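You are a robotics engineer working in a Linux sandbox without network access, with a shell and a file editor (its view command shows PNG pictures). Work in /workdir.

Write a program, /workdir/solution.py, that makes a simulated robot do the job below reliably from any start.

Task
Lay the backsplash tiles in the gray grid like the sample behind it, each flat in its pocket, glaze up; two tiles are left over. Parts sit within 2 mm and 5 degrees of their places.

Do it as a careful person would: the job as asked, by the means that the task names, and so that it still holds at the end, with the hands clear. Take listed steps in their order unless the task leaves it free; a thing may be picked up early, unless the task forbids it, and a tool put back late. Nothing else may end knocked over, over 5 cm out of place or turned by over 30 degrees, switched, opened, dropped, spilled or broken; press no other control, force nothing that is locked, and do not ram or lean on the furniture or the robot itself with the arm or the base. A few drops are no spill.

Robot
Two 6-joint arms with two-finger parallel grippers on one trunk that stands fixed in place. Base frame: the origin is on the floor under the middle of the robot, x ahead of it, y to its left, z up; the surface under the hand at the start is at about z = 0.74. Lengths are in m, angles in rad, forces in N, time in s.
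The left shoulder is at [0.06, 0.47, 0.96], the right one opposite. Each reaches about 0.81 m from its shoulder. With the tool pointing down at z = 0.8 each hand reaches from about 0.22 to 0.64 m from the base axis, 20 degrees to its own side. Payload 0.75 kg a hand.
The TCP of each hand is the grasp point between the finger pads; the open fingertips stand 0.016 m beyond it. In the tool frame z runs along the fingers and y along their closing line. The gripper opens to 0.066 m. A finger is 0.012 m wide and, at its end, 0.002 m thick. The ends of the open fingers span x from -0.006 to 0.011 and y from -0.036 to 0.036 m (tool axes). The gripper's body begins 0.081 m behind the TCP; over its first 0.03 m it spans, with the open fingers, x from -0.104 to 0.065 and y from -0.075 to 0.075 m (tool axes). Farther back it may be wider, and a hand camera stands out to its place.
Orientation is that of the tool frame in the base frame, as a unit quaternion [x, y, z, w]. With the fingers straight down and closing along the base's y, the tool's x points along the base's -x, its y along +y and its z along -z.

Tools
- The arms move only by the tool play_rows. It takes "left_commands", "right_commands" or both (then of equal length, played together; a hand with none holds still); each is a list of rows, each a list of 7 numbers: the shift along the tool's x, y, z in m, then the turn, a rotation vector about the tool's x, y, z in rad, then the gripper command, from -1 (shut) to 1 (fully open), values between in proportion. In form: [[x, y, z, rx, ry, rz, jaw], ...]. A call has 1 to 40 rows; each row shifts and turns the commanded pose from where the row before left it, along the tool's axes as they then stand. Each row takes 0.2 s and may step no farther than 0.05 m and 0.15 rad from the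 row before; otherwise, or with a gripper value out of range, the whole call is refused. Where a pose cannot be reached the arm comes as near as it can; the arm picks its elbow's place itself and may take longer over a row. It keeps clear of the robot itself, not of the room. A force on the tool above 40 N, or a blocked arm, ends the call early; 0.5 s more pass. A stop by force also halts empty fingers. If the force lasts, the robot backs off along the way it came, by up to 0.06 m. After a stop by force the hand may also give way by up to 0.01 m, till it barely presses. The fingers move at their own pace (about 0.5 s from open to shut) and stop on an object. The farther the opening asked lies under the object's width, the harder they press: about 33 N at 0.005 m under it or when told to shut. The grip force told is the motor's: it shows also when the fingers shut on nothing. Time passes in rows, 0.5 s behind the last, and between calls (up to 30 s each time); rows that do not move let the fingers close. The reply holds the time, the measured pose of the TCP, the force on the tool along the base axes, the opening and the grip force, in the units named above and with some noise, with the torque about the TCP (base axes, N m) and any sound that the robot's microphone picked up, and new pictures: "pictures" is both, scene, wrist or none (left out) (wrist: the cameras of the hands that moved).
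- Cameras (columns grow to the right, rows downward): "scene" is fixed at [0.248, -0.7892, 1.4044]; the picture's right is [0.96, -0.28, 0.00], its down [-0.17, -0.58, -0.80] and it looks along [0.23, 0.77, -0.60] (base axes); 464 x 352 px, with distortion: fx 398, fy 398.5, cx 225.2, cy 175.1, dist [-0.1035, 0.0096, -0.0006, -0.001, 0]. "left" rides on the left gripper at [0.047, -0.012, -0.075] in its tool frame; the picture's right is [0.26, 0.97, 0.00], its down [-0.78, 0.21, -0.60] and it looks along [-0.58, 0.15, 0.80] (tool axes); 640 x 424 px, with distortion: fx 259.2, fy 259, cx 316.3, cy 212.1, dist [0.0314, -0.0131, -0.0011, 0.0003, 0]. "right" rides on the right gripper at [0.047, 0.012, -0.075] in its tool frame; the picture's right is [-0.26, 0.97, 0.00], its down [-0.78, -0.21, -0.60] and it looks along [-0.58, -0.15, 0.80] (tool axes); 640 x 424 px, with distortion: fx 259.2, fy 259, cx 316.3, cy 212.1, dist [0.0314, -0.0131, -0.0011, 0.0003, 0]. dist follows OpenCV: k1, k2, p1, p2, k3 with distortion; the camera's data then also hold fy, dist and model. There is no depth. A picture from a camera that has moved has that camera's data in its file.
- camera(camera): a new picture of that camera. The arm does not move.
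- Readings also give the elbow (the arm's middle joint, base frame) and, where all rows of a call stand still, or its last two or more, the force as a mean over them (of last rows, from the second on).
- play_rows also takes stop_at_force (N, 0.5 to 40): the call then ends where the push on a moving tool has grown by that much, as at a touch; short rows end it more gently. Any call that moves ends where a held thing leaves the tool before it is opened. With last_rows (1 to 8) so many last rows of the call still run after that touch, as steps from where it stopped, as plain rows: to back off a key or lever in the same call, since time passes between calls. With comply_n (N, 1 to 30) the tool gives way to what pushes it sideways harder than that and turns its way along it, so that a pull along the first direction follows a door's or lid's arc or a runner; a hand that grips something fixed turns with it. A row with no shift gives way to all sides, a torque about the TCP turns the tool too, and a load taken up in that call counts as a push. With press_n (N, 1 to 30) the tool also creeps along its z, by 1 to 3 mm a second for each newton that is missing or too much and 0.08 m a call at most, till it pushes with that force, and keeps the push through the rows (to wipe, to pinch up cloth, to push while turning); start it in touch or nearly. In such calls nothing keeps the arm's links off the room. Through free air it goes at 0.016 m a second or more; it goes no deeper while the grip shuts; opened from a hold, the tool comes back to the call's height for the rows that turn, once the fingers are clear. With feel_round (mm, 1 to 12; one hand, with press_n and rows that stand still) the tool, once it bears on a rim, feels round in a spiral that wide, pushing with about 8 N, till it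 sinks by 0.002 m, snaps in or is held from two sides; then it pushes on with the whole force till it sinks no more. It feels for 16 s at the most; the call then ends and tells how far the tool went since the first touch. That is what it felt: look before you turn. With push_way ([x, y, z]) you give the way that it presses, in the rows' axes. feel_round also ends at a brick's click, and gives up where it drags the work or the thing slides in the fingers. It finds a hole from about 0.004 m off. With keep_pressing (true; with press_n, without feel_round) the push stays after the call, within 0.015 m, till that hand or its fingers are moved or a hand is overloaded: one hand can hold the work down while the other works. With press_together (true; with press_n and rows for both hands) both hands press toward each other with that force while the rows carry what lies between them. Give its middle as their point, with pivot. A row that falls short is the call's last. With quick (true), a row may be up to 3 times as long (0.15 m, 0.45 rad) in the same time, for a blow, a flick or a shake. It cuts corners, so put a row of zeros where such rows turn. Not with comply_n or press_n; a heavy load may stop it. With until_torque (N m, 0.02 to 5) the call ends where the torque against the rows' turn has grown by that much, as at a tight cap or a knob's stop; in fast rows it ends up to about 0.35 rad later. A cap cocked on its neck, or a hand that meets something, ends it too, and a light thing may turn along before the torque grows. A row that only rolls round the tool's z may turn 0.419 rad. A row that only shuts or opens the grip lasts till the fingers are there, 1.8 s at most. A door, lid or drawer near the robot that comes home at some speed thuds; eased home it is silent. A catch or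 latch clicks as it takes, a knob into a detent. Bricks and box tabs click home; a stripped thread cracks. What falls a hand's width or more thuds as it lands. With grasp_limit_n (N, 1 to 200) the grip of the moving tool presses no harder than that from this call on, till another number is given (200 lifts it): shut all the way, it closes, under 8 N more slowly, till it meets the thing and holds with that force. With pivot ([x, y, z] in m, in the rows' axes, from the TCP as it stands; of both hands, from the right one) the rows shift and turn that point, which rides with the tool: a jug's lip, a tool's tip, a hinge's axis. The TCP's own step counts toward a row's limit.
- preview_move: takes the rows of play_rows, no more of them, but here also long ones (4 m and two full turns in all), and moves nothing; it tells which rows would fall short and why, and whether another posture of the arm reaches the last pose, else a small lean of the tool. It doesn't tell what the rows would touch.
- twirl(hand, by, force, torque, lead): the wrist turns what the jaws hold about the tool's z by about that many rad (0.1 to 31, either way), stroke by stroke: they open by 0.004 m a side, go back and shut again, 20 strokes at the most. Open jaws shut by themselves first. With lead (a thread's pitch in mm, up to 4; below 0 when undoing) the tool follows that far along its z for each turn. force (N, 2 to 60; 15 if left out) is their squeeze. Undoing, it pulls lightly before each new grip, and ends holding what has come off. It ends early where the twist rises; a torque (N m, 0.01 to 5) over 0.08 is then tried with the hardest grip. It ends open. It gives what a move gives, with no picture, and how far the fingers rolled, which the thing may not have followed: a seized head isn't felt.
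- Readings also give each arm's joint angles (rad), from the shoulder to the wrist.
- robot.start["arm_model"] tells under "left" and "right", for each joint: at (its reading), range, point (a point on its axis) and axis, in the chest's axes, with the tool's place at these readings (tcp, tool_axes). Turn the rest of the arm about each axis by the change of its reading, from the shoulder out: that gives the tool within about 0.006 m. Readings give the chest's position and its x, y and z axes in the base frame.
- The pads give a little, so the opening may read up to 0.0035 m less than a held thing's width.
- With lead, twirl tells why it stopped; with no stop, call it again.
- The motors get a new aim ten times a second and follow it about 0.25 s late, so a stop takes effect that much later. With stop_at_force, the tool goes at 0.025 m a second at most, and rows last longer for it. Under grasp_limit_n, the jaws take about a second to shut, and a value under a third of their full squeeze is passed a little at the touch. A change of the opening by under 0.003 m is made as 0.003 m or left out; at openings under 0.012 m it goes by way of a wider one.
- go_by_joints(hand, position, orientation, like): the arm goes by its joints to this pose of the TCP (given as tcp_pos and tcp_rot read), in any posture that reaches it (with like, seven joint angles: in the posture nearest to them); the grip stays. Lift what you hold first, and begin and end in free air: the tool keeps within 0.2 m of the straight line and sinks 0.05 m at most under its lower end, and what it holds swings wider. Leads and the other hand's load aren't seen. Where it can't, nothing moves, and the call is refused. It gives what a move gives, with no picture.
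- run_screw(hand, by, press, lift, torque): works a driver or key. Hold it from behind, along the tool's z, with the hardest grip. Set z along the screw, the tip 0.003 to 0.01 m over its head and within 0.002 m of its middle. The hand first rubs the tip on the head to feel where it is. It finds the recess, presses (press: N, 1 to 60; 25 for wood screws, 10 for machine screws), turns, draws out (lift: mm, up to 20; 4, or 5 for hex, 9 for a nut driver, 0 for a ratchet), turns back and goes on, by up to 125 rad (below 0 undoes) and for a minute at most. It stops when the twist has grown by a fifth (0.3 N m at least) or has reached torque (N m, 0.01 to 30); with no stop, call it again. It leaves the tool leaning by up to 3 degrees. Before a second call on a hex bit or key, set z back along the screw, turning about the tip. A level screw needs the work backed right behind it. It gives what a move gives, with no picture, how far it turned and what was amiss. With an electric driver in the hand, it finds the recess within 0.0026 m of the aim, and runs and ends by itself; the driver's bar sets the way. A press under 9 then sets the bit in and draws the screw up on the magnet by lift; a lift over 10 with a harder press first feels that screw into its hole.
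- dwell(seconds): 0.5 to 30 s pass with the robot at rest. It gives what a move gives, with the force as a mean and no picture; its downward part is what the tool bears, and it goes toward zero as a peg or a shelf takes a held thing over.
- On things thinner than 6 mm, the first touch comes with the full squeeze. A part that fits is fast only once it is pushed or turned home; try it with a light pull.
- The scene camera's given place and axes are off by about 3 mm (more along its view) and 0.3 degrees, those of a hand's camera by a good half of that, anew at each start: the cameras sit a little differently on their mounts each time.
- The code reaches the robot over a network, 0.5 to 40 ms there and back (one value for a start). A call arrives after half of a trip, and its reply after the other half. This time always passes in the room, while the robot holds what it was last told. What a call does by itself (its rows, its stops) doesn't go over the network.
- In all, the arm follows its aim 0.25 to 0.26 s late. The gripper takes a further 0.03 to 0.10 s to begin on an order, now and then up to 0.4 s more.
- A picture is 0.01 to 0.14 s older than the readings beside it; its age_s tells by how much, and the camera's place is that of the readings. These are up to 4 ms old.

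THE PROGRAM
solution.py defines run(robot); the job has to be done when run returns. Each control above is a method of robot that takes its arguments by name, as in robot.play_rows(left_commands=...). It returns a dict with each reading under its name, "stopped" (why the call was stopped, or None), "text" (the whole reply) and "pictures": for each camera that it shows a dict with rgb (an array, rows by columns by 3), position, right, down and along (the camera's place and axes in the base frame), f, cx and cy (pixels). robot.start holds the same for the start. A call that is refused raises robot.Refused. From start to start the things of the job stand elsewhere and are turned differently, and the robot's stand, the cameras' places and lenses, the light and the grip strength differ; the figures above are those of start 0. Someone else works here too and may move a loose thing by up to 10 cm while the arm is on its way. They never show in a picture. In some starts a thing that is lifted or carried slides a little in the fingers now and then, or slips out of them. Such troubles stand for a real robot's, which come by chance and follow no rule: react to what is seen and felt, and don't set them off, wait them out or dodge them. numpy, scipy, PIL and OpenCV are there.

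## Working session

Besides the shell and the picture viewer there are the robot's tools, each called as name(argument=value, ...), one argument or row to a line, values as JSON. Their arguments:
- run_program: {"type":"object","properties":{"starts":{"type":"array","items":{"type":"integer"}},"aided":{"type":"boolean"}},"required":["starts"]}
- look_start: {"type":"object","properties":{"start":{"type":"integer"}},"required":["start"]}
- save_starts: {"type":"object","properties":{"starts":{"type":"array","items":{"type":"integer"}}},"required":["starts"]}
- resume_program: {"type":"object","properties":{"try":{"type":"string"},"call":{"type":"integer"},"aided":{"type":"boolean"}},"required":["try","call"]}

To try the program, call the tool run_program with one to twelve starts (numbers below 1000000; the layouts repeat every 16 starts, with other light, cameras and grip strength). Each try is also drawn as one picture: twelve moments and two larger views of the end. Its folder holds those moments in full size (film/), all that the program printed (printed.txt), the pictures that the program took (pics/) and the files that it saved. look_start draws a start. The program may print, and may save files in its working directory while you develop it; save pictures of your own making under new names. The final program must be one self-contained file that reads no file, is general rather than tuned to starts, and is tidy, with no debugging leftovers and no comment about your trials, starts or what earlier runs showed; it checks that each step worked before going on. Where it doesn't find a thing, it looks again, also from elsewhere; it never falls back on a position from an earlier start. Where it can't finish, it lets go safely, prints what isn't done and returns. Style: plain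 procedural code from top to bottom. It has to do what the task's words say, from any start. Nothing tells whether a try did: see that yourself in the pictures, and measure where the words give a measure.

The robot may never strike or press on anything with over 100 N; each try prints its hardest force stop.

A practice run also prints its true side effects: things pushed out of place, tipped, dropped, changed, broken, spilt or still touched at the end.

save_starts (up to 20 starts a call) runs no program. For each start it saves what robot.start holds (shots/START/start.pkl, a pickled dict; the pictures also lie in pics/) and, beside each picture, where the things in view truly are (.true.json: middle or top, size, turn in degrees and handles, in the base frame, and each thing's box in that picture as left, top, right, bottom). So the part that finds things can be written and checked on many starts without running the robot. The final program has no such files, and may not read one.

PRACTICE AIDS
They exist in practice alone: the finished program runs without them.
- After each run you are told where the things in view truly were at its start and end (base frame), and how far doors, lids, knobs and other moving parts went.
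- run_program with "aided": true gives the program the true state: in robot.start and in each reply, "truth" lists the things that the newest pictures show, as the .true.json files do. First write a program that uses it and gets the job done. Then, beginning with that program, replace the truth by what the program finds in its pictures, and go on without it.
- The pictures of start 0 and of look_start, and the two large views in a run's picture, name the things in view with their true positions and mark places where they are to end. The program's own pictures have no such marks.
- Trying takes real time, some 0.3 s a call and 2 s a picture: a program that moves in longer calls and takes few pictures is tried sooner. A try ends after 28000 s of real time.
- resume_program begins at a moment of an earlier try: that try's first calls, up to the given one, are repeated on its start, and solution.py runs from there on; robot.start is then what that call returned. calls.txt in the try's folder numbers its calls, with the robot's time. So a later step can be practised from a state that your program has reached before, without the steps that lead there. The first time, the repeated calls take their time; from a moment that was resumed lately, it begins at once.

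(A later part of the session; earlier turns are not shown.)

```bash
cd /workdir; cat src/b_vision.py
```

```text
# ---------------------------------------------------------------- pictures
def camera_pose(picture):
    axes = np.array([picture["right"], picture["down"], picture["along"]]).T
    return pose(Rotation.from_matrix(axes).as_matrix(), picture["position"])


def project(view, points):
    """Pixels of points given in the camera's frame."""
    z = np.maximum(points[..., 2], 0.002)
    x, y = np.clip(points[..., 0] / z, -9, 9), np.clip(points[..., 1] / z, -9, 9)
    k1, k2, p1, p2, k3 = view["dist"]
    r2 = np.minimum(x * x + y * y, 2.6)
    gain = 1 + r2 * (k1 + r2 * (k2 + r2 * k3))
    return np.stack([view["f"] * (x * gain + 2 * p1 * x * y + p2 * (r2 + 2 * x * x)) + view["cx"],
                     view["fy"] * (y * gain + p1 * (r2 + 2 * y * y) + 2 * p2 * x * y) + view["cy"]], -1)


def sample(image, pixels, how=cv2.INTER_LINEAR):
    shape = pixels.shape[:-1]
    grid = np.clip(pixels, -1e4, 1e4).astype(np.float32).reshape(-1, shape[-1], 2)
    return cv2.remap(image, grid, None, how, borderMode=cv2.BORDER_CONSTANT).reshape(shape + image.shape[2:])


def make_view(picture, mount=None, width=0.0):
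    """A picture, with each pixel's distance from the fingers and the frame."""
    view = {key: picture[key] for key in ("f", "fy", "cx", "cy", "dist")}
    view["colour"] = picture["rgb"].astype(np.float32)
    view["gray"] = view["colour"].mean(2)
    view["vivid"] = view["colour"] @ np.float32([[0.33, -1, -0.5], [0.33, 0, 1], [0.33, 1, -0.5]])
    free = np.ones(view["gray"].shape, np.uint8)
    free[[0, -1]] = free[:, [0, -1]] = 0
    for hull in FINGER if mount is not None else []:
        for side in (-1, 1):
            pixels = project(view, carry(inv(mount), (hull + [0, width / 2, 0]) * [1, side, 1]))
            cv2.fillConvexPoly(free, cv2.convexHull(pixels.round().astype(np.int32)), 0)
    view["free"] = cv2.distanceTransform(free, cv2.DIST_L2, 3)
    return view


def edges_in_picture(view, T, points, along, across):
    """Edge points of a model at T in the camera's frame: their pixels, tangents and normals."""
    seen = carry(T, points)
    pixel = project(view, seen)
    tangent = project(view, carry(T, points + along * 1e-3)) - pixel
    tangent /= np.linalg.norm(tangent, axis=1, keepdims=True) + 1e-9
    normal = tangent[:, ::-1] * [1, -1]
    normal *= np.where(((project(view, carry(T, points + across * 1e-3)) - pixel) * normal).sum(1) < 0, -1, 1)[:, None]
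    return seen, pixel, tangent, normal


def profiles(image, pixel, tangent, normal, reach):
    """The image across each edge point, every half pixel from -reach to reach."""
    steps = np.arange(-reach, reach + 0.01, 0.5)
    line = pixel[:, None] + steps[None, :, None] * normal[:, None]
    return sum(sample(image, line + k * tangent[:, None], cv2.INTER_CUBIC) for k in range(-2, 3)) / 5


def rises(image, pixel, tangent, normal, reach):
    """By how much the image gets brighter along each normal, every half pixel from -reach to reach."""
    profile = profiles(image, pixel, tangent, normal, reach + 1)
    return profile[:, 4:] - profile[:, :-4]


def peaks(response, reach):
    """Place and height of the peak in each row that lies within reach of its middle, near ones preferred."""
    steps = (np.arange(response.shape[1]) - response.shape[1] // 2) / 2
    peak = (response[:, 1:-1] >= response[:, :-2]) & (response[:, 1:-1] >= response[:, 2:]) & (abs(steps[1:-1]) <= reach)
    i = 1 + np.argmax((response * np.exp(-0.5 * (steps / reach) ** 2))[:, 1:-1] * peak, 1)
    rows = np.arange(len(response))
    a, b, c = response[rows, i - 1], response[rows, i], response[rows, i + 1]
    return steps[i] + 0.5 * np.clip(0.5 * (a - c) / np.minimum(a - 2 * b + c, -1e-6), -1, 1), b * peak[rows, i - 1]


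def pixel_shifts(view, T, points, normal):
    """How far edge points move along their normals for a twist of the model in its own frame."""
    seen = carry(T, points)
    push = np.stack([((project(view, seen + e * 1e-5) - project(view, seen - e * 1e-5)) * normal).sum(1) / 2e-5
                     for e in T[:3, :3].T], 1)
    return np.hstack([push, np.cross(points, push)])


def vote(J, response, spread):
    """The twist within twice the spread that puts the most edge points on edges."""
    pull = np.sqrt(np.mean(J ** 2, 0)) * spread
    counts = np.clip((2.5 * pull).astype(int), 0, 12)
    while np.prod(2 * counts + 1) > 20000:
        counts[counts.argmax()] -= 1
    trials = np.stack(np.meshgrid(*[np.arange(-n, n + 1) * 2 / max(n, 1) for n in counts]), -1).reshape(-1, len(counts))
    response = np.pad(cv2.GaussianBlur(np.clip(response, 0, 1), (7, 1), 1.2), ((0, 0), (1, 1)))
    thin = slice(0, None, 1 + len(J) // 250)
    columns = np.clip(np.float32(2 * trials) @ np.float32(J[thin] * spread).T + response.shape[1] / 2, 0, response.shape[1] - 1)
    score = response[thin][np.arange(columns.shape[1]), columns.astype(np.int16)].sum(1)
    return trials[np.argmax(score * (1 - 0.01 * (trials ** 2).sum(1)))] * spread


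def fit_edges(measure, T, spread, reaches, search=None):
    """Move a model from T till its edges lie on those that measure(T, reach) shows.

    spread tells how far it may be from T, and ends with the spreads of any further unknowns of the model.
    search, in pixels, adds a first vote of all edges together. Returns the pose, the share and number of
    edge points that agree, and how sharply they fix the pose."""
    expected, spread = T, np.asarray(spread, float)
    prior, failed = np.diag(1 / spread ** 2), dict(pose=T, share=0.0, count=0, sharp=np.zeros((6, 6)))
    if search:
        J, response, weight = measure(T, search)
        if len(J) < 8:
            return failed
        T = T @ twist(vote(J[:, :6], np.clip(response, 0, 1) * weight[:, None], spread[:6]))
    for reach in reaches:
        J, response, weight = measure(T, np.ceil(reach) + 1)
        if len(J) < 8:
            return failed
        offset, height = peaks(response, reach)
        strength = np.clip(height, 0, 1) * (height > 0.25) * weight
        back, step = np.r_[untwist(inv(T) @ expected), 0 * spread[6:]], 0 * spread
        for scale in (2 * reach, reach / 2, reach / 2, reach / 3, reach / 3):
            trust = 4 * strength / (1 + ((offset - J @ step) / scale) ** 2) ** 2
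            sharp = J.T @ (J * trust[:, None])
            step = np.linalg.solve(sharp + prior, J.T @ (trust * offset) + prior @ back)
        T = T @ twist(step[:6])
    agree = (strength > 0) & (abs(offset - J @ step) < 0.8)
    return dict(pose=T, share=weight[agree].sum() / weight.sum(), count=agree.sum(), sharp=sharp[:6, :6] / 4, agree=agree)


def hidden(eye, points, tiles, margin=0.0008):
    """Which points lie behind tiles, given as (pose of the top's middle, half sizes)."""
    out = np.zeros(len(points), bool)
    for T, half in tiles:
        start, ends = carry(inv(T), eye), carry(inv(T), points)
        way = np.where(abs(ends - start) < 1e-9, 1e-9, ends - start)
        a = (np.r_[-half - margin, -THICK] - start) / way
        b = (np.r_[half + margin, margin] - start) / way
        out |= np.minimum(a, b).max(1) < np.minimum(np.maximum(a, b).min(1), 1)
    return out


def fit_mount(views, nominal):
    """Where the camera truly sits on the hand, from the outline of the open fingers."""
    parts = np.linspace(0.05, 1, 8)[:, None]
    lines = [np.vstack([edge[:2] + [0, OPEN / 2, 0], edge[2]]) * [1, side, 1]
             for edge in FINGER_EDGES for side in (-1, 1)]
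    points = np.vstack([a + parts * (b - a) for a, b, _ in lines])
    along = np.vstack([0 * parts + (b - a) / np.linalg.norm(b - a) for a, b, _ in lines])
    across = np.vstack([0 * parts + out for _, _, out in lines])
    image = np.log(np.mean([view["gray"] for view in views], 0) + 40)

    def measure(T, reach):
        _, pixel, tangent, normal = edges_in_picture(views[0], T, points, along, across)
        return (pixel_shifts(views[0], T, points, normal), rises(image, pixel, tangent, normal, reach) / 0.5,
                np.full(len(points), 2.5))

    fit = fit_edges(measure, inv(nominal), [0.002] * 3 + [0.003] * 3, (16, 12, 8, 5, 3, 2, 2))
    return inv(fit["pose"]) if fit["share"] > 0.6 else None


# ---------------------------------------------------------------- seeing the grid
def half_size(shape):
    return (np.array(shape) * PITCH - GROUT) / 2


def seat(k):
    """A tile in pocket k: its top's middle in the grid's frame (origin amid the floor), and its half sizes."""
    column, row, width, height = POCKETS[k]
    return pose(p=((column + width / 2 - 4) * PITCH, (2 - row - height / 2) * PITCH, THICK)), half_size((width, height))


def cell_owners():
    """The pocket that each cell belongs to, with a border of -1."""
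    owner = np.full((10, 6), -1)
    for k, (column, row, width, height) in enumerate(POCKETS):
        owner[column + 1:column + width + 1, row + 1:row + height + 1] = k
    return owner


def rib_points(parts):
    """Points on the ribs in the grid's frame, at these parts of each cell's side, and the ribs' directions."""
    owner, found = cell_owners(), []
    for column in range(9):
        for row in range(5):
            for part in parts:
                if owner[column, row + 1] != owner[column + 1, row + 1]:
                    found.append([column - 4, 2 - row - part, 0, 0, 1, 0])
                if owner[column + 1, row] != owner[column + 1, row + 1]:
                    found.append([column + part - 4, 2 - row, 0, 1, 0, 0])
    found = np.array(found, float)
    return found[:, :3] * PITCH, found[:, 3:]


RIB_POINTS, RIB_WAYS = rib_points((0.2, 0.4, 0.6, 0.8))
RIB_SECTION = np.array([[-1, 0], [1, 0], [-1, 2], [1, 2], [-0.2, 4], [0.2, 4]]) / 1000


def grid_edges(eye):
    """The edges of the ribs and of the board as seen from eye: points, directions, bright sides, weights.

    A rib seen aslant is a dark band. Seen from near and right above, it is faint but for its bright ridge."""
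    across = np.cross(RIB_WAYS, [0, 0, 1.0])
    corners = RIB_POINTS[:, None] + RIB_SECTION[:, :1] * across[:, None] + RIB_SECTION[:, 1:] * [0, 0, 1.0]
    bearing = ((corners - eye) * across[:, None]).sum(2) / (eye[2] - corners[..., 2])
    each, distance = np.arange(len(corners)), np.linalg.norm(RIB_POINTS - eye, axis=1)
    steep = (abs(bearing[:, 4]) < 0.4) & (distance < 0.2)
    parts = []
    for side, outermost in ((across, bearing.argmax(1)), (-across, bearing.argmin(1))):
        slant = ((eye - RIB_POINTS) * side).sum(1) / eye[2]
        shade = np.interp(slant, [-0.3, -0.05, 0.05, 0.2, 0.45, 1.3], [-0.1, 0.3, 0.28, 0, -0.15, -0.3]) / 1000
        weight = np.where(steep, np.where(slant > 0.15, 0.5, 0.15), 1)
        parts.append((corners[each, outermost] + side * shade[:, None], RIB_WAYS, side, weight))
        ridge = steep & (slant > -0.15)
        points = RIB_POINTS + [0, 0, RIB] + side * (0.0001 + distance[:, None] / 400)
        parts.append((points[ridge], RIB_WAYS[ridge], -side[ridge], np.full(ridge.sum(), 0.5)))
    for out in SIDES:
        way = np.cross(out, [0, 0, 1.0])
        length, reach = abs(way[:2]) @ BOARD, abs(out[:2]) @ BOARD
        places = np.arange(0.005 - length, length - 0.004, 0.005)[:, None]
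        slant = max(0, (reach - eye @ out) / eye[2])
        points = out * (reach - 0.0008 * (1 + slant - np.hypot(1, slant))) + places * way
        parts.append((points, 0 * places + way, 0 * places - out, np.full(len(places), 1.0 if slant else 0.25)))
    return [np.concatenate(part) for part in zip(*parts)]


def fit_grid(view, T, spread, reaches, laid=(), covers=(), search=None):
    """The grid's pose in the camera's frame, from its ribs, its outline and the tiles laid in it.

    covers are other tiles that may hide it, in the camera's frame too."""
    def measure(T, reach):
        tiles = [(T @ seat(k)[0], seat(k)[1]) for k in laid]
        points, along, bright, weight = grid_edges(inv(T)[:3, 3])
        seen, pixel, tangent, normal = edges_in_picture(view, T, points, along, bright)
        ok = (sample(view["free"], pixel) > 5) & (seen[:, 2] > 0.02) & ~hidden(np.zeros(3), seen, [*covers, *tiles], 0.0015)
        if not ok.any():
            return [], [], []
        parts = [(pixel_shifts(view, T, points[ok], normal[ok]),
                  rises(view["gray"], pixel[ok], tangent[ok], normal[ok], reach) / 40, weight[ok])]
        for k, tile in zip(laid, tiles):
            J, response, _ = glaze_edges(view, *tile, reach, covers)
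            J[:, 3:6] += np.cross(seat(k)[0][:3, 3], J[:, :3])
            parts.append((J[:, :6], response, np.full(len(J), 0.15)))
        return [np.concatenate(part) for part in zip(*parts)]

    return fit_edges(measure, T, spread, reaches, search)


def from_above(view, T, xs, ys):
    """The picture laid out on the plane z = 0 of the frame T, and where it shows that plane."""
    X, Y = np.meshgrid(xs, ys)
    seen = carry(T, np.stack([X, Y, 0 * X], -1))
    pixel = project(view, seen)
    return sample(view["colour"], pixel), (sample(view["free"], pixel) > 5) & (seen[..., 2] > 0.02)


def search_grid(view, T, span, turns, count, shades, cell=0.0025):
    """The likeliest poses of the grid within span of T, turned by one of the turns.

    shades tells how pale the filled pockets are."""
    X, Y = np.meshgrid(np.arange(-0.14, 0.14, cell / 4), np.arange(-0.085, 0.085, cell / 4))
    pattern = ((abs(X) < BOARD[0]) & (abs(Y) < BOARD[1])).astype(np.float32)
    for point, way in zip(RIB_POINTS, RIB_WAYS):
        pattern[(abs(X - point[0]) < 0.0015 + way[0] * 0.0042) & (abs(Y - point[1]) < 0.0015 + way[1] * 0.0042)] = 0.3
    for k, shade in shades.items():
        middle, half = seat(k)
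        pattern[(abs(X - middle[0, 3]) < half[0]) & (abs(Y - middle[1, 3]) < half[1])] = shade
    pattern = cv2.GaussianBlur(cv2.resize(pattern, None, fx=0.25, fy=0.25, interpolation=cv2.INTER_AREA), (0, 0), 1)
    pattern -= pattern.mean()
    ones, found = np.ones_like(pattern), []

    def match(a, b):
        return cv2.matchTemplate(a, b, cv2.TM_CCORR)

    for turn in turns:
        frame = T @ pose(rz(turn))
        colour, shown = from_above(view, frame, np.arange(-0.14 - span, 0.14 + span, cell),
                                   np.arange(-0.085 - span, 0.085 + span, cell))
        shown = shown.astype(np.float32)
        image = shown * cv2.GaussianBlur(colour.min(2) * shown / 255, (0, 0), 1) / (cv2.GaussianBlur(shown, (0, 0), 1) + 1e-6)
        n, light, model = match(shown, ones) + 1, match(image, ones), match(shown, pattern)
        scatter = (np.maximum(match(image ** 2, ones) - light ** 2 / n, 0.01)
                   * np.maximum(match(shown, pattern ** 2) - model ** 2 / n, 0.01))
        score = (match(image, pattern) - light * model / n) / np.sqrt(scatter) * (n / pattern.size) ** 0.25
        row, column = np.unravel_index(score.argmax(), score.shape)
        found.append((score.max(), frame @ pose(p=(column * cell - span, row * cell - span, 0))))
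    return [T for _, T in sorted(found, key=lambda entry: -entry[0])[:count]]


# ---------------------------------------------------------------- seeing tiles
INSET = 0.0005          # the glaze ends this far inside a tile's sides
ROUNDING = 0.001        # of its edges
SHAPES = [(1, 1), (2, 1), (2, 2), (3, 1), (3, 2)]


def hues(colour):
    """Blue against red, and green against both: these stay the same in light and shade."""
    r, g, b = np.moveaxis(np.log(colour + 8), -1, 0)
    return np.stack([b - r, 2 * g - r - b], -1)


def looks(colour, table):
    """Hues and brightness beside the table's in the same picture: alike for all cameras."""
    return np.r_[hues(colour) - hues(table), 0.6 * np.log((colour.mean() + 8) / (table.mean() + 8))]


def tile_edges(eye, half):
    """The outline of a tile's top as seen from eye: points, directions, outward normals, sides."""
    points, along, outward, sides = [], [], [], []
    for side, out in enumerate(SIDES):
        way = np.cross(out, [0, 0, 1.0])
        length, reach = abs(way[:2]) @ half - 0.003, abs(out[:2]) @ half - INSET - ROUNDING
        parts = np.linspace(-length, length, int(6 + 200 * length))[:, None]
        rim = min(np.arctan2(eye[2], reach - eye @ out), 1.2)
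        points.append(out * (reach + ROUNDING * np.sin(rim)) + parts * way + [0, 0, ROUNDING * (np.cos(rim) - 1)])
        along.append(0 * parts + way)
        outward.append(0 * parts + out)
        sides += [side] * len(parts)
    return np.vstack(points), np.vstack(along), np.vstack(outward), np.array(sides)


def glaze_edges(view, T, half, reach, others=()):
    """Where the glaze of a tile at T in the camera's frame ends, round its outline.

    Besides the twist, the outline may swell: it seems wider or narrower by the glaze and the light."""
    points, along, outward, sides = tile_edges(inv(T)[:3, 3], half)
    seen, pixel, tangent, normal = edges_in_picture(view, T, points, along, outward)
    ok = (sample(view["free"], pixel) > 4) & (seen[:, 2] > 0.02) & ~hidden(np.zeros(3), seen, others)
    if not ok.any():
        return np.zeros((0, 7)), np.zeros((0, int(4 * reach) + 1)), sides[ok]
    profile = profiles(view["vivid"], pixel[ok], tangent[ok], normal[ok], reach + 3)
    slope = np.linalg.norm(profile[:, 8:-4] - profile[:, 4:-8], axis=2)
    strayed = np.maximum.accumulate(np.linalg.norm(profile - profile[:, :2].mean(1, keepdims=True), axis=2), 1)
    J = pixel_shifts(view, T, points[ok], normal[ok])
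    return (np.c_[J, (J[:, :3] * outward[ok]).sum(1)], slope / 26 / (1 + (strayed[:, 2:-10] / 35) ** 2), sides[ok])


def fit_tile(views, T, half, spread, reaches=(3, 2, 2), search=None, others=()):
    """A tile's pose in the room from one or more views, with the share of each side that is seen where it should be."""
    last = {}

    def measure(T, reach):
        parts = [glaze_edges(view, inv(view["pose"]) @ T, half, reach,
                             [(inv(view["pose"]) @ place, size) for place, size in others]) for view in views]
        J, response, last["sides"] = [np.concatenate(part) for part in zip(*parts)]
        return J, response, np.ones(len(J))

    fit = fit_edges(measure, T, [*spread, 0.00012], reaches, search)
    fit["sides"] = np.zeros(4)
    if fit["count"]:
        full = np.bincount(tile_edges(np.ones(3), half)[3])
        fit["sides"] = np.bincount(last["sides"][fit["agree"]], minlength=4) / full / len(views)
    return fit


def glaze_colour(view, T, half):
    """The middle colour of a tile's top, or None where too little of it is seen."""
    X, Y = np.meshgrid(*[np.linspace(-0.7 * size, 0.7 * size, 7) for size in half])
    pixel = project(view, carry(inv(view["pose"]) @ T, np.stack([X, Y, 0 * X], -1)))
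    shown = sample(view["free"], pixel) > 3
    return np.median(sample(view["colour"], pixel)[shown], 0) if shown.sum() > 12 else None


def side_tint(view, T, half, table):
    """The hues of the glaze on a tile's sides, summed by their widths in pixels, and that sum of widths.

    Pale glazes differ there even where their tops are washed out."""
    eye, total = (inv(T) @ view["pose"])[:3, 3], np.zeros(3)
    for out in SIDES:
        way = np.cross(out, [0, 0, 1.0])
        middle = out * (abs(out[:2]) @ half) - [0, 0, 0.004]
        width = 0.006 * view["f"] * ((eye - middle) @ out) / ((eye - middle) ** 2).sum()
        pixel = project(view, carry(inv(view["pose"]) @ T, middle + np.linspace(-0.6, 0.6, 11)[:, None] * way * (abs(way[:2]) @ half)))
        if width > 1.4 and (sample(view["free"], pixel) > 3).all():
            total += width * np.r_[hues(np.median(sample(view["colour"], pixel), 0)) - hues(table), 1]
    return total


def table_colour(view):
    """The table's colour in this picture: the commonest of its bluish hues."""
    colour = cv2.blur(view["colour"], (5, 5))[::4, ::4][view["free"][::4, ::4] > 5]
    colour = colour[(colour.mean(1) > 50) & (colour[:, 2] > 1.15 * colour[:, 0]) & (colour[:, 2] > 1.05 * colour[:, 1])]
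    return np.median(colour[colour.mean(1) >= np.median(colour.mean(1))], 0) if len(colour) > 50 else None


def loose_tiles(view, cell=0.001):
    """Tiles that lie free on the table and are seen whole."""
    table, eye = table_colour(view), view["pose"][:3, 3]
    if table is None:
        return []
    span = min(0.38, 2 * (eye[2] - TABLE))
    xs, ys = [np.arange(max(at - span, low), at + span, cell) for at, low in zip(eye + 0.05 * view["pose"][:3, 2], (0.15, -1))]
    solid = True
    for z in (TABLE + 0.001, FLOOR):
        colour, shown = from_above(view, inv(view["pose"]) @ pose(p=(0, 0, z)), xs, ys)
        solid = solid & (np.linalg.norm(hues(cv2.blur(colour, (3, 3))) - hues(table), axis=2) > 0.22) & shown
    solid = cv2.morphologyEx(solid.astype(np.uint8), cv2.MORPH_OPEN, np.ones((7, 7)))
    found = []
    for outline in cv2.findContours(solid, cv2.RETR_EXTERNAL, cv2.CHAIN_APPROX_NONE)[0]:
        (column, row), sizes, angle = cv2.minAreaRect(outline)
        yaw = np.radians(angle + 90 * (sizes[1] > sizes[0]))
        sizes = np.sort(sizes)[::-1] * cell
        half = min(map(half_size, SHAPES), key=lambda half: abs(2 * half - sizes).max())
        if abs(2 * half - sizes).max() > 0.011:
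            continue
        T = flat(xs[0] + column * cell, ys[0] + row * cell, yaw, FLOOR)
        fit = fit_tile([view], T, half, [0.003, 0.003, 0.002, 0.005, 0.005, 0.1], (4, 3, 2, 2))
        colour = glaze_colour(view, fit["pose"], half)
        if fit["sides"].min() > 0.25 and fit["share"] > 0.6 and colour is not None:
            found.append(dict(pose=on_table(fit["pose"], FLOOR), half=half, looks=looks(colour, table),
                              tint=side_tint(view, fit["pose"], half, table), shade=colour.min() / 255,
                              weight=fit["share"] / ((T[:3, 3] - eye) ** 2).sum()))
    return found


# ---------------------------------------------------------------- seeing the sample
def mosaic_of(stand):
    return stand @ pose(rx(SAMPLE_SLOPE), (0, 0, SAMPLE_MIDDLE))


def find_sample(view):
    """The sample's stand: where the picture is even within each tile of the mosaic and differs between them."""
    columns, rows = [part.ravel() for part in np.meshgrid(np.arange(0.27, 8, 0.5), np.arange(0.27, 4, 0.5))]
    member = np.eye(len(POCKETS), dtype=np.float32)[cell_owners()[columns.astype(int) + 1, rows.astype(int) + 1]]
    points = np.stack([columns - 4, 2 - rows, 0 * rows], 1) * PITCH
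    image, eye = cv2.blur(view["colour"], (3, 3)), inv(view["pose"])
    best, spans = (0, 0.72, 0, -np.pi / 2), (0.17, 0.24, 0.65)
    for cell, turn in ((0.01, 0.13), (0.003, 0.04), (0.001, 0.015)):
        X, Y = np.meshgrid(*[at + np.arange(-span, span + 1e-6, cell) for at, span in zip(best[1:3], spans)])
        shifts = np.stack([X.ravel(), Y.ravel(), 0 * X.ravel()], 1) @ eye[:3, :3].T
        found = []
        for yaw in best[3] + np.arange(-spans[2], spans[2] + 1e-6, turn):
            pixel = project(view, (carry(eye @ mosaic_of(flat(0, 0, yaw, TABLE)), points) + shifts[:, None]).astype(np.float32))
            shown = (sample(view["free"], pixel) > 3).astype(np.float32)
            colour = sample(image, pixel).transpose(2, 0, 1) * shown
            count, squares = shown.sum(1) + 1e-3, (colour ** 2).sum((0, 2))
            within = squares - ((colour @ member) ** 2 / (shown @ member + 1e-3)).sum((0, 2))
            overall = squares - (colour.sum(2) ** 2).sum(0) / count
            score = (overall / count + 200) / (within / count + 200) * (count > 0.6 * len(points))
            found.append((score.max(), X.ravel()[score.argmax()], Y.ravel()[score.argmax()], yaw))
        best, spans = max(found), (2 * cell, 2 * cell, 2 * turn)
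    return flat(*best[1:], TABLE) if best[0] > 20 else None


def sample_colours(view, stand):
    """The sample's tiles that this view shows, by pocket: their looks, and whether they are washed out."""
    table, found = table_colour(view), {}
    for k in range(len(POCKETS)):
        middle, half = seat(k)
        colour = glaze_colour(view, mosaic_of(stand) @ raised(middle, -THICK), half * 0.8)
        if colour is not None and table is not None:
            found[k] = looks(colour, table), colour.min() > 240
    return found
```

```bash
cd /workdir; cat src/c_arm.py
```

```text
# ---------------------------------------------------------------- the arms
# A joint rests within a band of friction round its aim plus its sag: it stops short whichever way it came.
BAND = np.array([6.5, 15, 10, 3, 2, 5]) / 1000
JITTER = np.array([1.2, 1.8, 2.2, 1.3, 1.8, 1.3]) / 1000      # scatter of a joint that is moved
SHOULDER_JOINT = np.array([0, 1.0, 0, 0, 0, 0])


def read_pose(reply, hand):
    return pose(Rotation.from_quat(reply[hand + "_tcp_rot"]).as_matrix(), reply[hand + "_tcp_pos"])


def take_readings(job, reply):
    for hand, arm in job["arms"].items():
        joints = np.delete(reply[hand + "_joint angles"], 2)
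        arm["q"] = inverse(hand, read_pose(reply, hand), joints)
        arm["width"] = reply[hand + "_grip_width"]
        arm["squeeze"] = reply[hand + "_gripper_force"]
    job["reply"] = reply


def new_arm(start, hand):
    nominal = inv(read_pose(start, hand)) @ camera_pose(start["pictures"][hand])
    return dict(hand=hand, jaw=1.0, aim=None, offsets=np.zeros(6), camera=nominal, mount=nominal, nominal=nominal,
                lag={1: -BAND.copy(), -1: BAND.copy()}, load=0.0, held=None)


def camera_at(arm, q=None):
    return forward(arm["hand"], (arm["q"] if q is None else q) + arm["offsets"]) @ arm["camera"]


def tool_at(arm, q=None):
    """Where the fingers truly are at these readings."""
    return camera_at(arm, q) @ inv(arm["mount"])


def joints_for(arm, T, near=None):
    near = None if near is None else near + arm["offsets"]
    return inverse(arm["hand"], T @ arm["mount"] @ inv(arm["camera"]), near) - arm["offsets"]


def sag(arm, q):
    """How far the joints hang from their aims under the weight of the arm and its load."""
    upper = OFFSET * np.cos(q[1]) + UPPER * np.sin(q[1])
    fore = FORE * np.sin(q[1] + q[2])
    T = forward(arm["hand"], q)
    turn = -SIDE[arm["hand"]] * q[0]
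    out = HAND * (T[0, 2] * np.cos(turn) + T[1, 2] * np.sin(turn))
    weight = 9.81 * arm["load"]
    elbow = 10.5 * fore + 2.6 * out + weight * (fore + out)
    return np.array([0, 0.00315 * (elbow + (18.1 + weight) * upper), 0.0033 * elbow, 0, 0, 0])


def play(job, arm, aims, rest=2):
    """Lead the motors through these aims, a row each."""
    rows = []
    for aim in aims:
        step = untwist(inv(forward(arm["hand"], arm["aim"])) @ forward(arm["hand"], aim))
        rows.append([*step.tolist(), arm["jaw"]])
        arm["aim"] = aim
    rows += [[0, 0, 0, 0, 0, 0, arm["jaw"]]] * rest
    while rows:
        part, rows = rows[:40], rows[40:]
        reply = job["robot"].play_rows(**{arm["hand"] + "_commands": part})
        take_readings(job, reply)
        trace_call(arm, part)  #dbg
        if reply["stopped"]:
            print("The", arm["hand"], "arm was stopped:", reply["stopped"])
            set_aim(job, arm, aim_for(arm, arm["q"] - [0, 0.01, 0, 0, 0, 0], -SHOULDER_JOINT))
            return False
    return True


def set_aim(job, arm, aim):
    """Give the motors this very aim, by the joints. Only in free air."""
    T = forward(arm["hand"], aim)
    try:
        take_readings(job, job["robot"].go_by_joints(hand=arm["hand"], position=T[:3, 3].tolist(),
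                                                     orientation=Rotation.from_matrix(T[:3, :3]).as_quat().tolist(),
                                                     like=np.insert(aim, 2, 0).tolist()))
        arm["aim"] = aim
    except job["robot"].Refused as refusal:
        print("The", arm["hand"], "arm could not go by its joints:", refusal)
        arm["aim"] = arm["q"]


def fine_steps(arm, route, pace):
    """Aims along a route of joint angles, near enough to each other to be rows."""
    aims = []
    for a, b in zip(route, route[1:]):
        count = 1
        while True:
            part = [a + (b - a) * i / count for i in range(count + 1)]
            poses = [forward(arm["hand"], q) for q in part]
            steps = np.array([untwist(inv(A) @ B) for A, B in zip(poses, poses[1:])])
            if np.linalg.norm(steps[:, :3], axis=1).max() <= pace and np.linalg.norm(steps[:, 3:], axis=1).max() < 0.145:
                break
            count += 1
        aims += part[1:]
    return aims


def aim_for(arm, q, way):
    """The aim that brings the joints to q when they move this way (0: it holds them there)."""
    lag = np.where(way > 0, arm["lag"][1], np.where(way < 0, arm["lag"][-1], (arm["lag"][1] + arm["lag"][-1]) / 2))
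    return np.clip(q - sag(arm, q) - lag, LOW, HIGH)


def learn_lag(arm, way, gain):
    seen = arm["q"] - arm["aim"] - sag(arm, arm["q"])
    for sign, lag in arm["lag"].items():
        lag += gain * (way == sign) * np.clip(seen - lag, -0.01, 0.01)
        lag[:] = np.clip(lag, -sign * BAND - 0.02, -sign * BAND + 0.02)


def follow(job, arm, route, pace=0.03, learn=0.3):
    """Move along a route of joint angles, making up for sag and friction."""
    aims, last, way = [arm["aim"]], arm["q"], np.zeros(6)
    for q in route:
        way = np.where(abs(q - last) > 0.002, np.sign(q - last), 0)
        aims.append(aim_for(arm, q, way))
        last = q
    done = play(job, arm, fine_steps(arm, aims, pace))
    if done:
        learn_lag(arm, way, learn)
    return done


def straight(arm, T, start=None, step=0.015):
    """The route of joint angles along a straight line to the tool pose T."""
    q = arm["q"] if start is None else start
    A = tool_at(arm, q)
    turn = untwist(inv(A) @ T)[3:]
    count = int(max(1, np.ceil(np.linalg.norm(T[:3, 3] - A[:3, 3]) / step), np.ceil(np.linalg.norm(turn) / 0.12)))
    route = []
    for part in np.arange(1, count + 1) / count:
        R = A[:3, :3] @ twist(np.r_[0, 0, 0, turn * part])[:3, :3]
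        q = joints_for(arm, pose(R, A[:3, 3] + (T[:3, 3] - A[:3, 3]) * part), q)
        route.append(q)
    return route


def miss(arm, part, target, q=None):
    """Shift and turn, in the target's axes, still wanted of a frame that rides on the tool."""
    return -untwist(inv(target) @ tool_at(arm, q) @ part)


def settle(job, arm, part, target, allowed, slope=(0, 0), tries=8):
    """Bring a frame that rides on the tool to the target, within what is allowed of each shift and turn.

    An error in height is taken along the slope. The last bit is left to the wrist where it can do it,
    since the large joints move in coarser steps."""
    def error(q):
        wanted = miss(arm, part, target, q)
        return (wanted - wanted[2] * np.r_[slope, 0, 0, 0, 0]) / allowed

    for n in range(tries):
        now = error(arm["q"])
        if abs(now).max() < 1 + 0.1 * max(0, n - 3):
            trace("settled", n, now * allowed * 1000)  #dbg
            return True
        J = np.stack([(now - error(arm["q"] + 1e-5 * e)) / 1e-5 for e in np.eye(6)], 1)
        choices = []
        for large in np.ndindex(2, 2, 2):
            A = J * np.r_[large, 1, 1, 1]
            step = np.linalg.solve(A.T @ A + 100 * np.eye(6), A.T @ now)
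            choices.append((((now - A @ step) ** 2).sum() + ((A * JITTER) ** 2).sum(), step))
        step = min(choices, key=lambda choice: choice[0])[1]
        way = np.where(abs(step) > 0.0005, np.sign(step), 0)
        if not play(job, arm, fine_steps(arm, [arm["aim"], aim_for(arm, arm["q"] + step, way)], 0.03), rest=1):
            return False
        learn_lag(arm, way, 0.4)
    trace("unsettled", error(arm["q"]) * allowed * 1000)  #dbg
    return abs(error(arm["q"])).max() < 2


def sinking(arm, part):
    """How a frame on the tool moves in its own axes for each radian of the shoulder joint."""
    return untwist(inv(tool_at(arm) @ part) @ tool_at(arm, arm["q"] + 1e-4 * SHOULDER_JOINT) @ part)[:3] / 1e-4


def sink(job, arm, part, height):
    """Lower a frame on the tool to this height by the shoulder alone, while friction holds the other joints."""
    for share in (0.7, 1, 1):
        left = (tool_at(arm) @ part)[2, 3] - height
        if left < 0.0005:
            return True
        q = arm["q"] + SHOULDER_JOINT * share * left / abs(sinking(arm, part)[2])
        aim = aim_for(arm, q, SHOULDER_JOINT)
        if share == 1 and arm["aim"][1] > aim[1] - (q - arm["q"])[1]:
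            aim[1] = min(arm["aim"][1] + (q - arm["q"])[1], aim[1] + 0.004)
        if not play(job, arm, fine_steps(arm, [arm["aim"], aim], 0.008), rest=1):
            return False
    return (tool_at(arm) @ part)[2, 3] - height < 0.001


def relax(job, arm):
    """Put the aims amid the friction, so that the arm neither creeps nor presses."""
    return play(job, arm, fine_steps(arm, [arm["aim"], aim_for(arm, arm["q"], np.zeros(6))], 0.03), rest=0)


def set_opening(job, arm, opening, rest=2):
    arm["jaw"] = float(np.clip(2 * opening / OPEN - 1, -1, 1))
    return play(job, arm, [], rest=rest)


def look(job, arm):
    """A new picture from this hand's camera, with the camera's true place."""
    picture = job["robot"].camera(camera=arm["hand"])["pictures"][arm["hand"]]
    view = make_view(picture, arm["mount"], arm["width"])
    view["q"] = inverse(arm["hand"], camera_pose(picture) @ inv(arm["nominal"]), arm["q"])
    view["pose"] = camera_at(arm, view["q"])
    return view


# ---------------------------------------------------------------- calibration
def calibrate(job):
    """Find each arm's joint offsets and camera place, and the grid's places, from the sightings of the grid."""
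    arms, sightings = list(job["arms"].values()), job["sightings"]
    known = np.array([[*G[:2, 3], yaw_of(G)] for G in job["places"]]).ravel()
    first = np.concatenate([np.r_[arm["offsets"], untwist(inv(arm["mount"]) @ arm["camera"])] for arm in arms] + [known])
    spread = np.tile([0.015, 0.02, 0.02, 0.05, 0.05, 0.05] + [0.0007] * 3 + [0.003] * 3, 2)

    def adopt(x):
        for arm, own in zip(arms, x[:24].reshape(2, 12)):
            arm["offsets"], arm["camera"] = own[:6], arm["mount"] @ twist(own[6:])
        job["places"] = [flat(*place, FLOOR) for place in x[24:].reshape(-1, 3)]
        job["grid"] = job["places"][-1]

    def misfit(x):
        adopt(x)
        return np.concatenate([s["weight"] @ untwist(inv(s["pose"]) @ inv(camera_at(s["arm"], s["q"])) @ job["places"][s["place"]])
                               for s in sightings] + [x[:24] / spread, x[24:] - known])

    result = least_squares(misfit, first, loss="soft_l1", f_scale=2, x_scale=np.r_[spread, known * 0 + 0.01], max_nfev=15)
    return np.linalg.norm(misfit(result.x)[:6 * len(sightings)].reshape(-1, 6), axis=1)


def note_sighting(job, arm, view, fit):
    scatter = np.linalg.inv(fit["sharp"] + np.eye(6)) + np.diag([0.0004] * 3 + [0.0015] * 3) ** 2
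    job["sightings"].append(dict(arm=arm, q=view["q"], pose=fit["pose"], place=len(job["places"]) - 1,
                                 weight=np.linalg.inv(np.linalg.cholesky(scatter))))


def find_grid(job, view, guess, span, turn, covers=()):
    """The best fit of the grid within span and turn (degrees) of a guess in the room, or None."""
    shades = {tile["pocket"]: tile["shade"] for tile in job["tiles"] if tile["laid"]}
    turns = np.radians(np.arange(-turn, turn + 1, 4))
    fits = [fit_grid(view, T, [0.03] * 3 + [0.15] * 3, (10, 8, 6, 6, 4, 4, 3, 2, 2, 2), list(shades), covers)
            for T in search_grid(view, inv(view["pose"]) @ guess, span, turns, 3 if turn < 30 else 6, shades)]
    best = max(fits, key=lambda fit: fit["count"])
    return best if best["count"] > 100 and best["share"] > 0.68 else None
```

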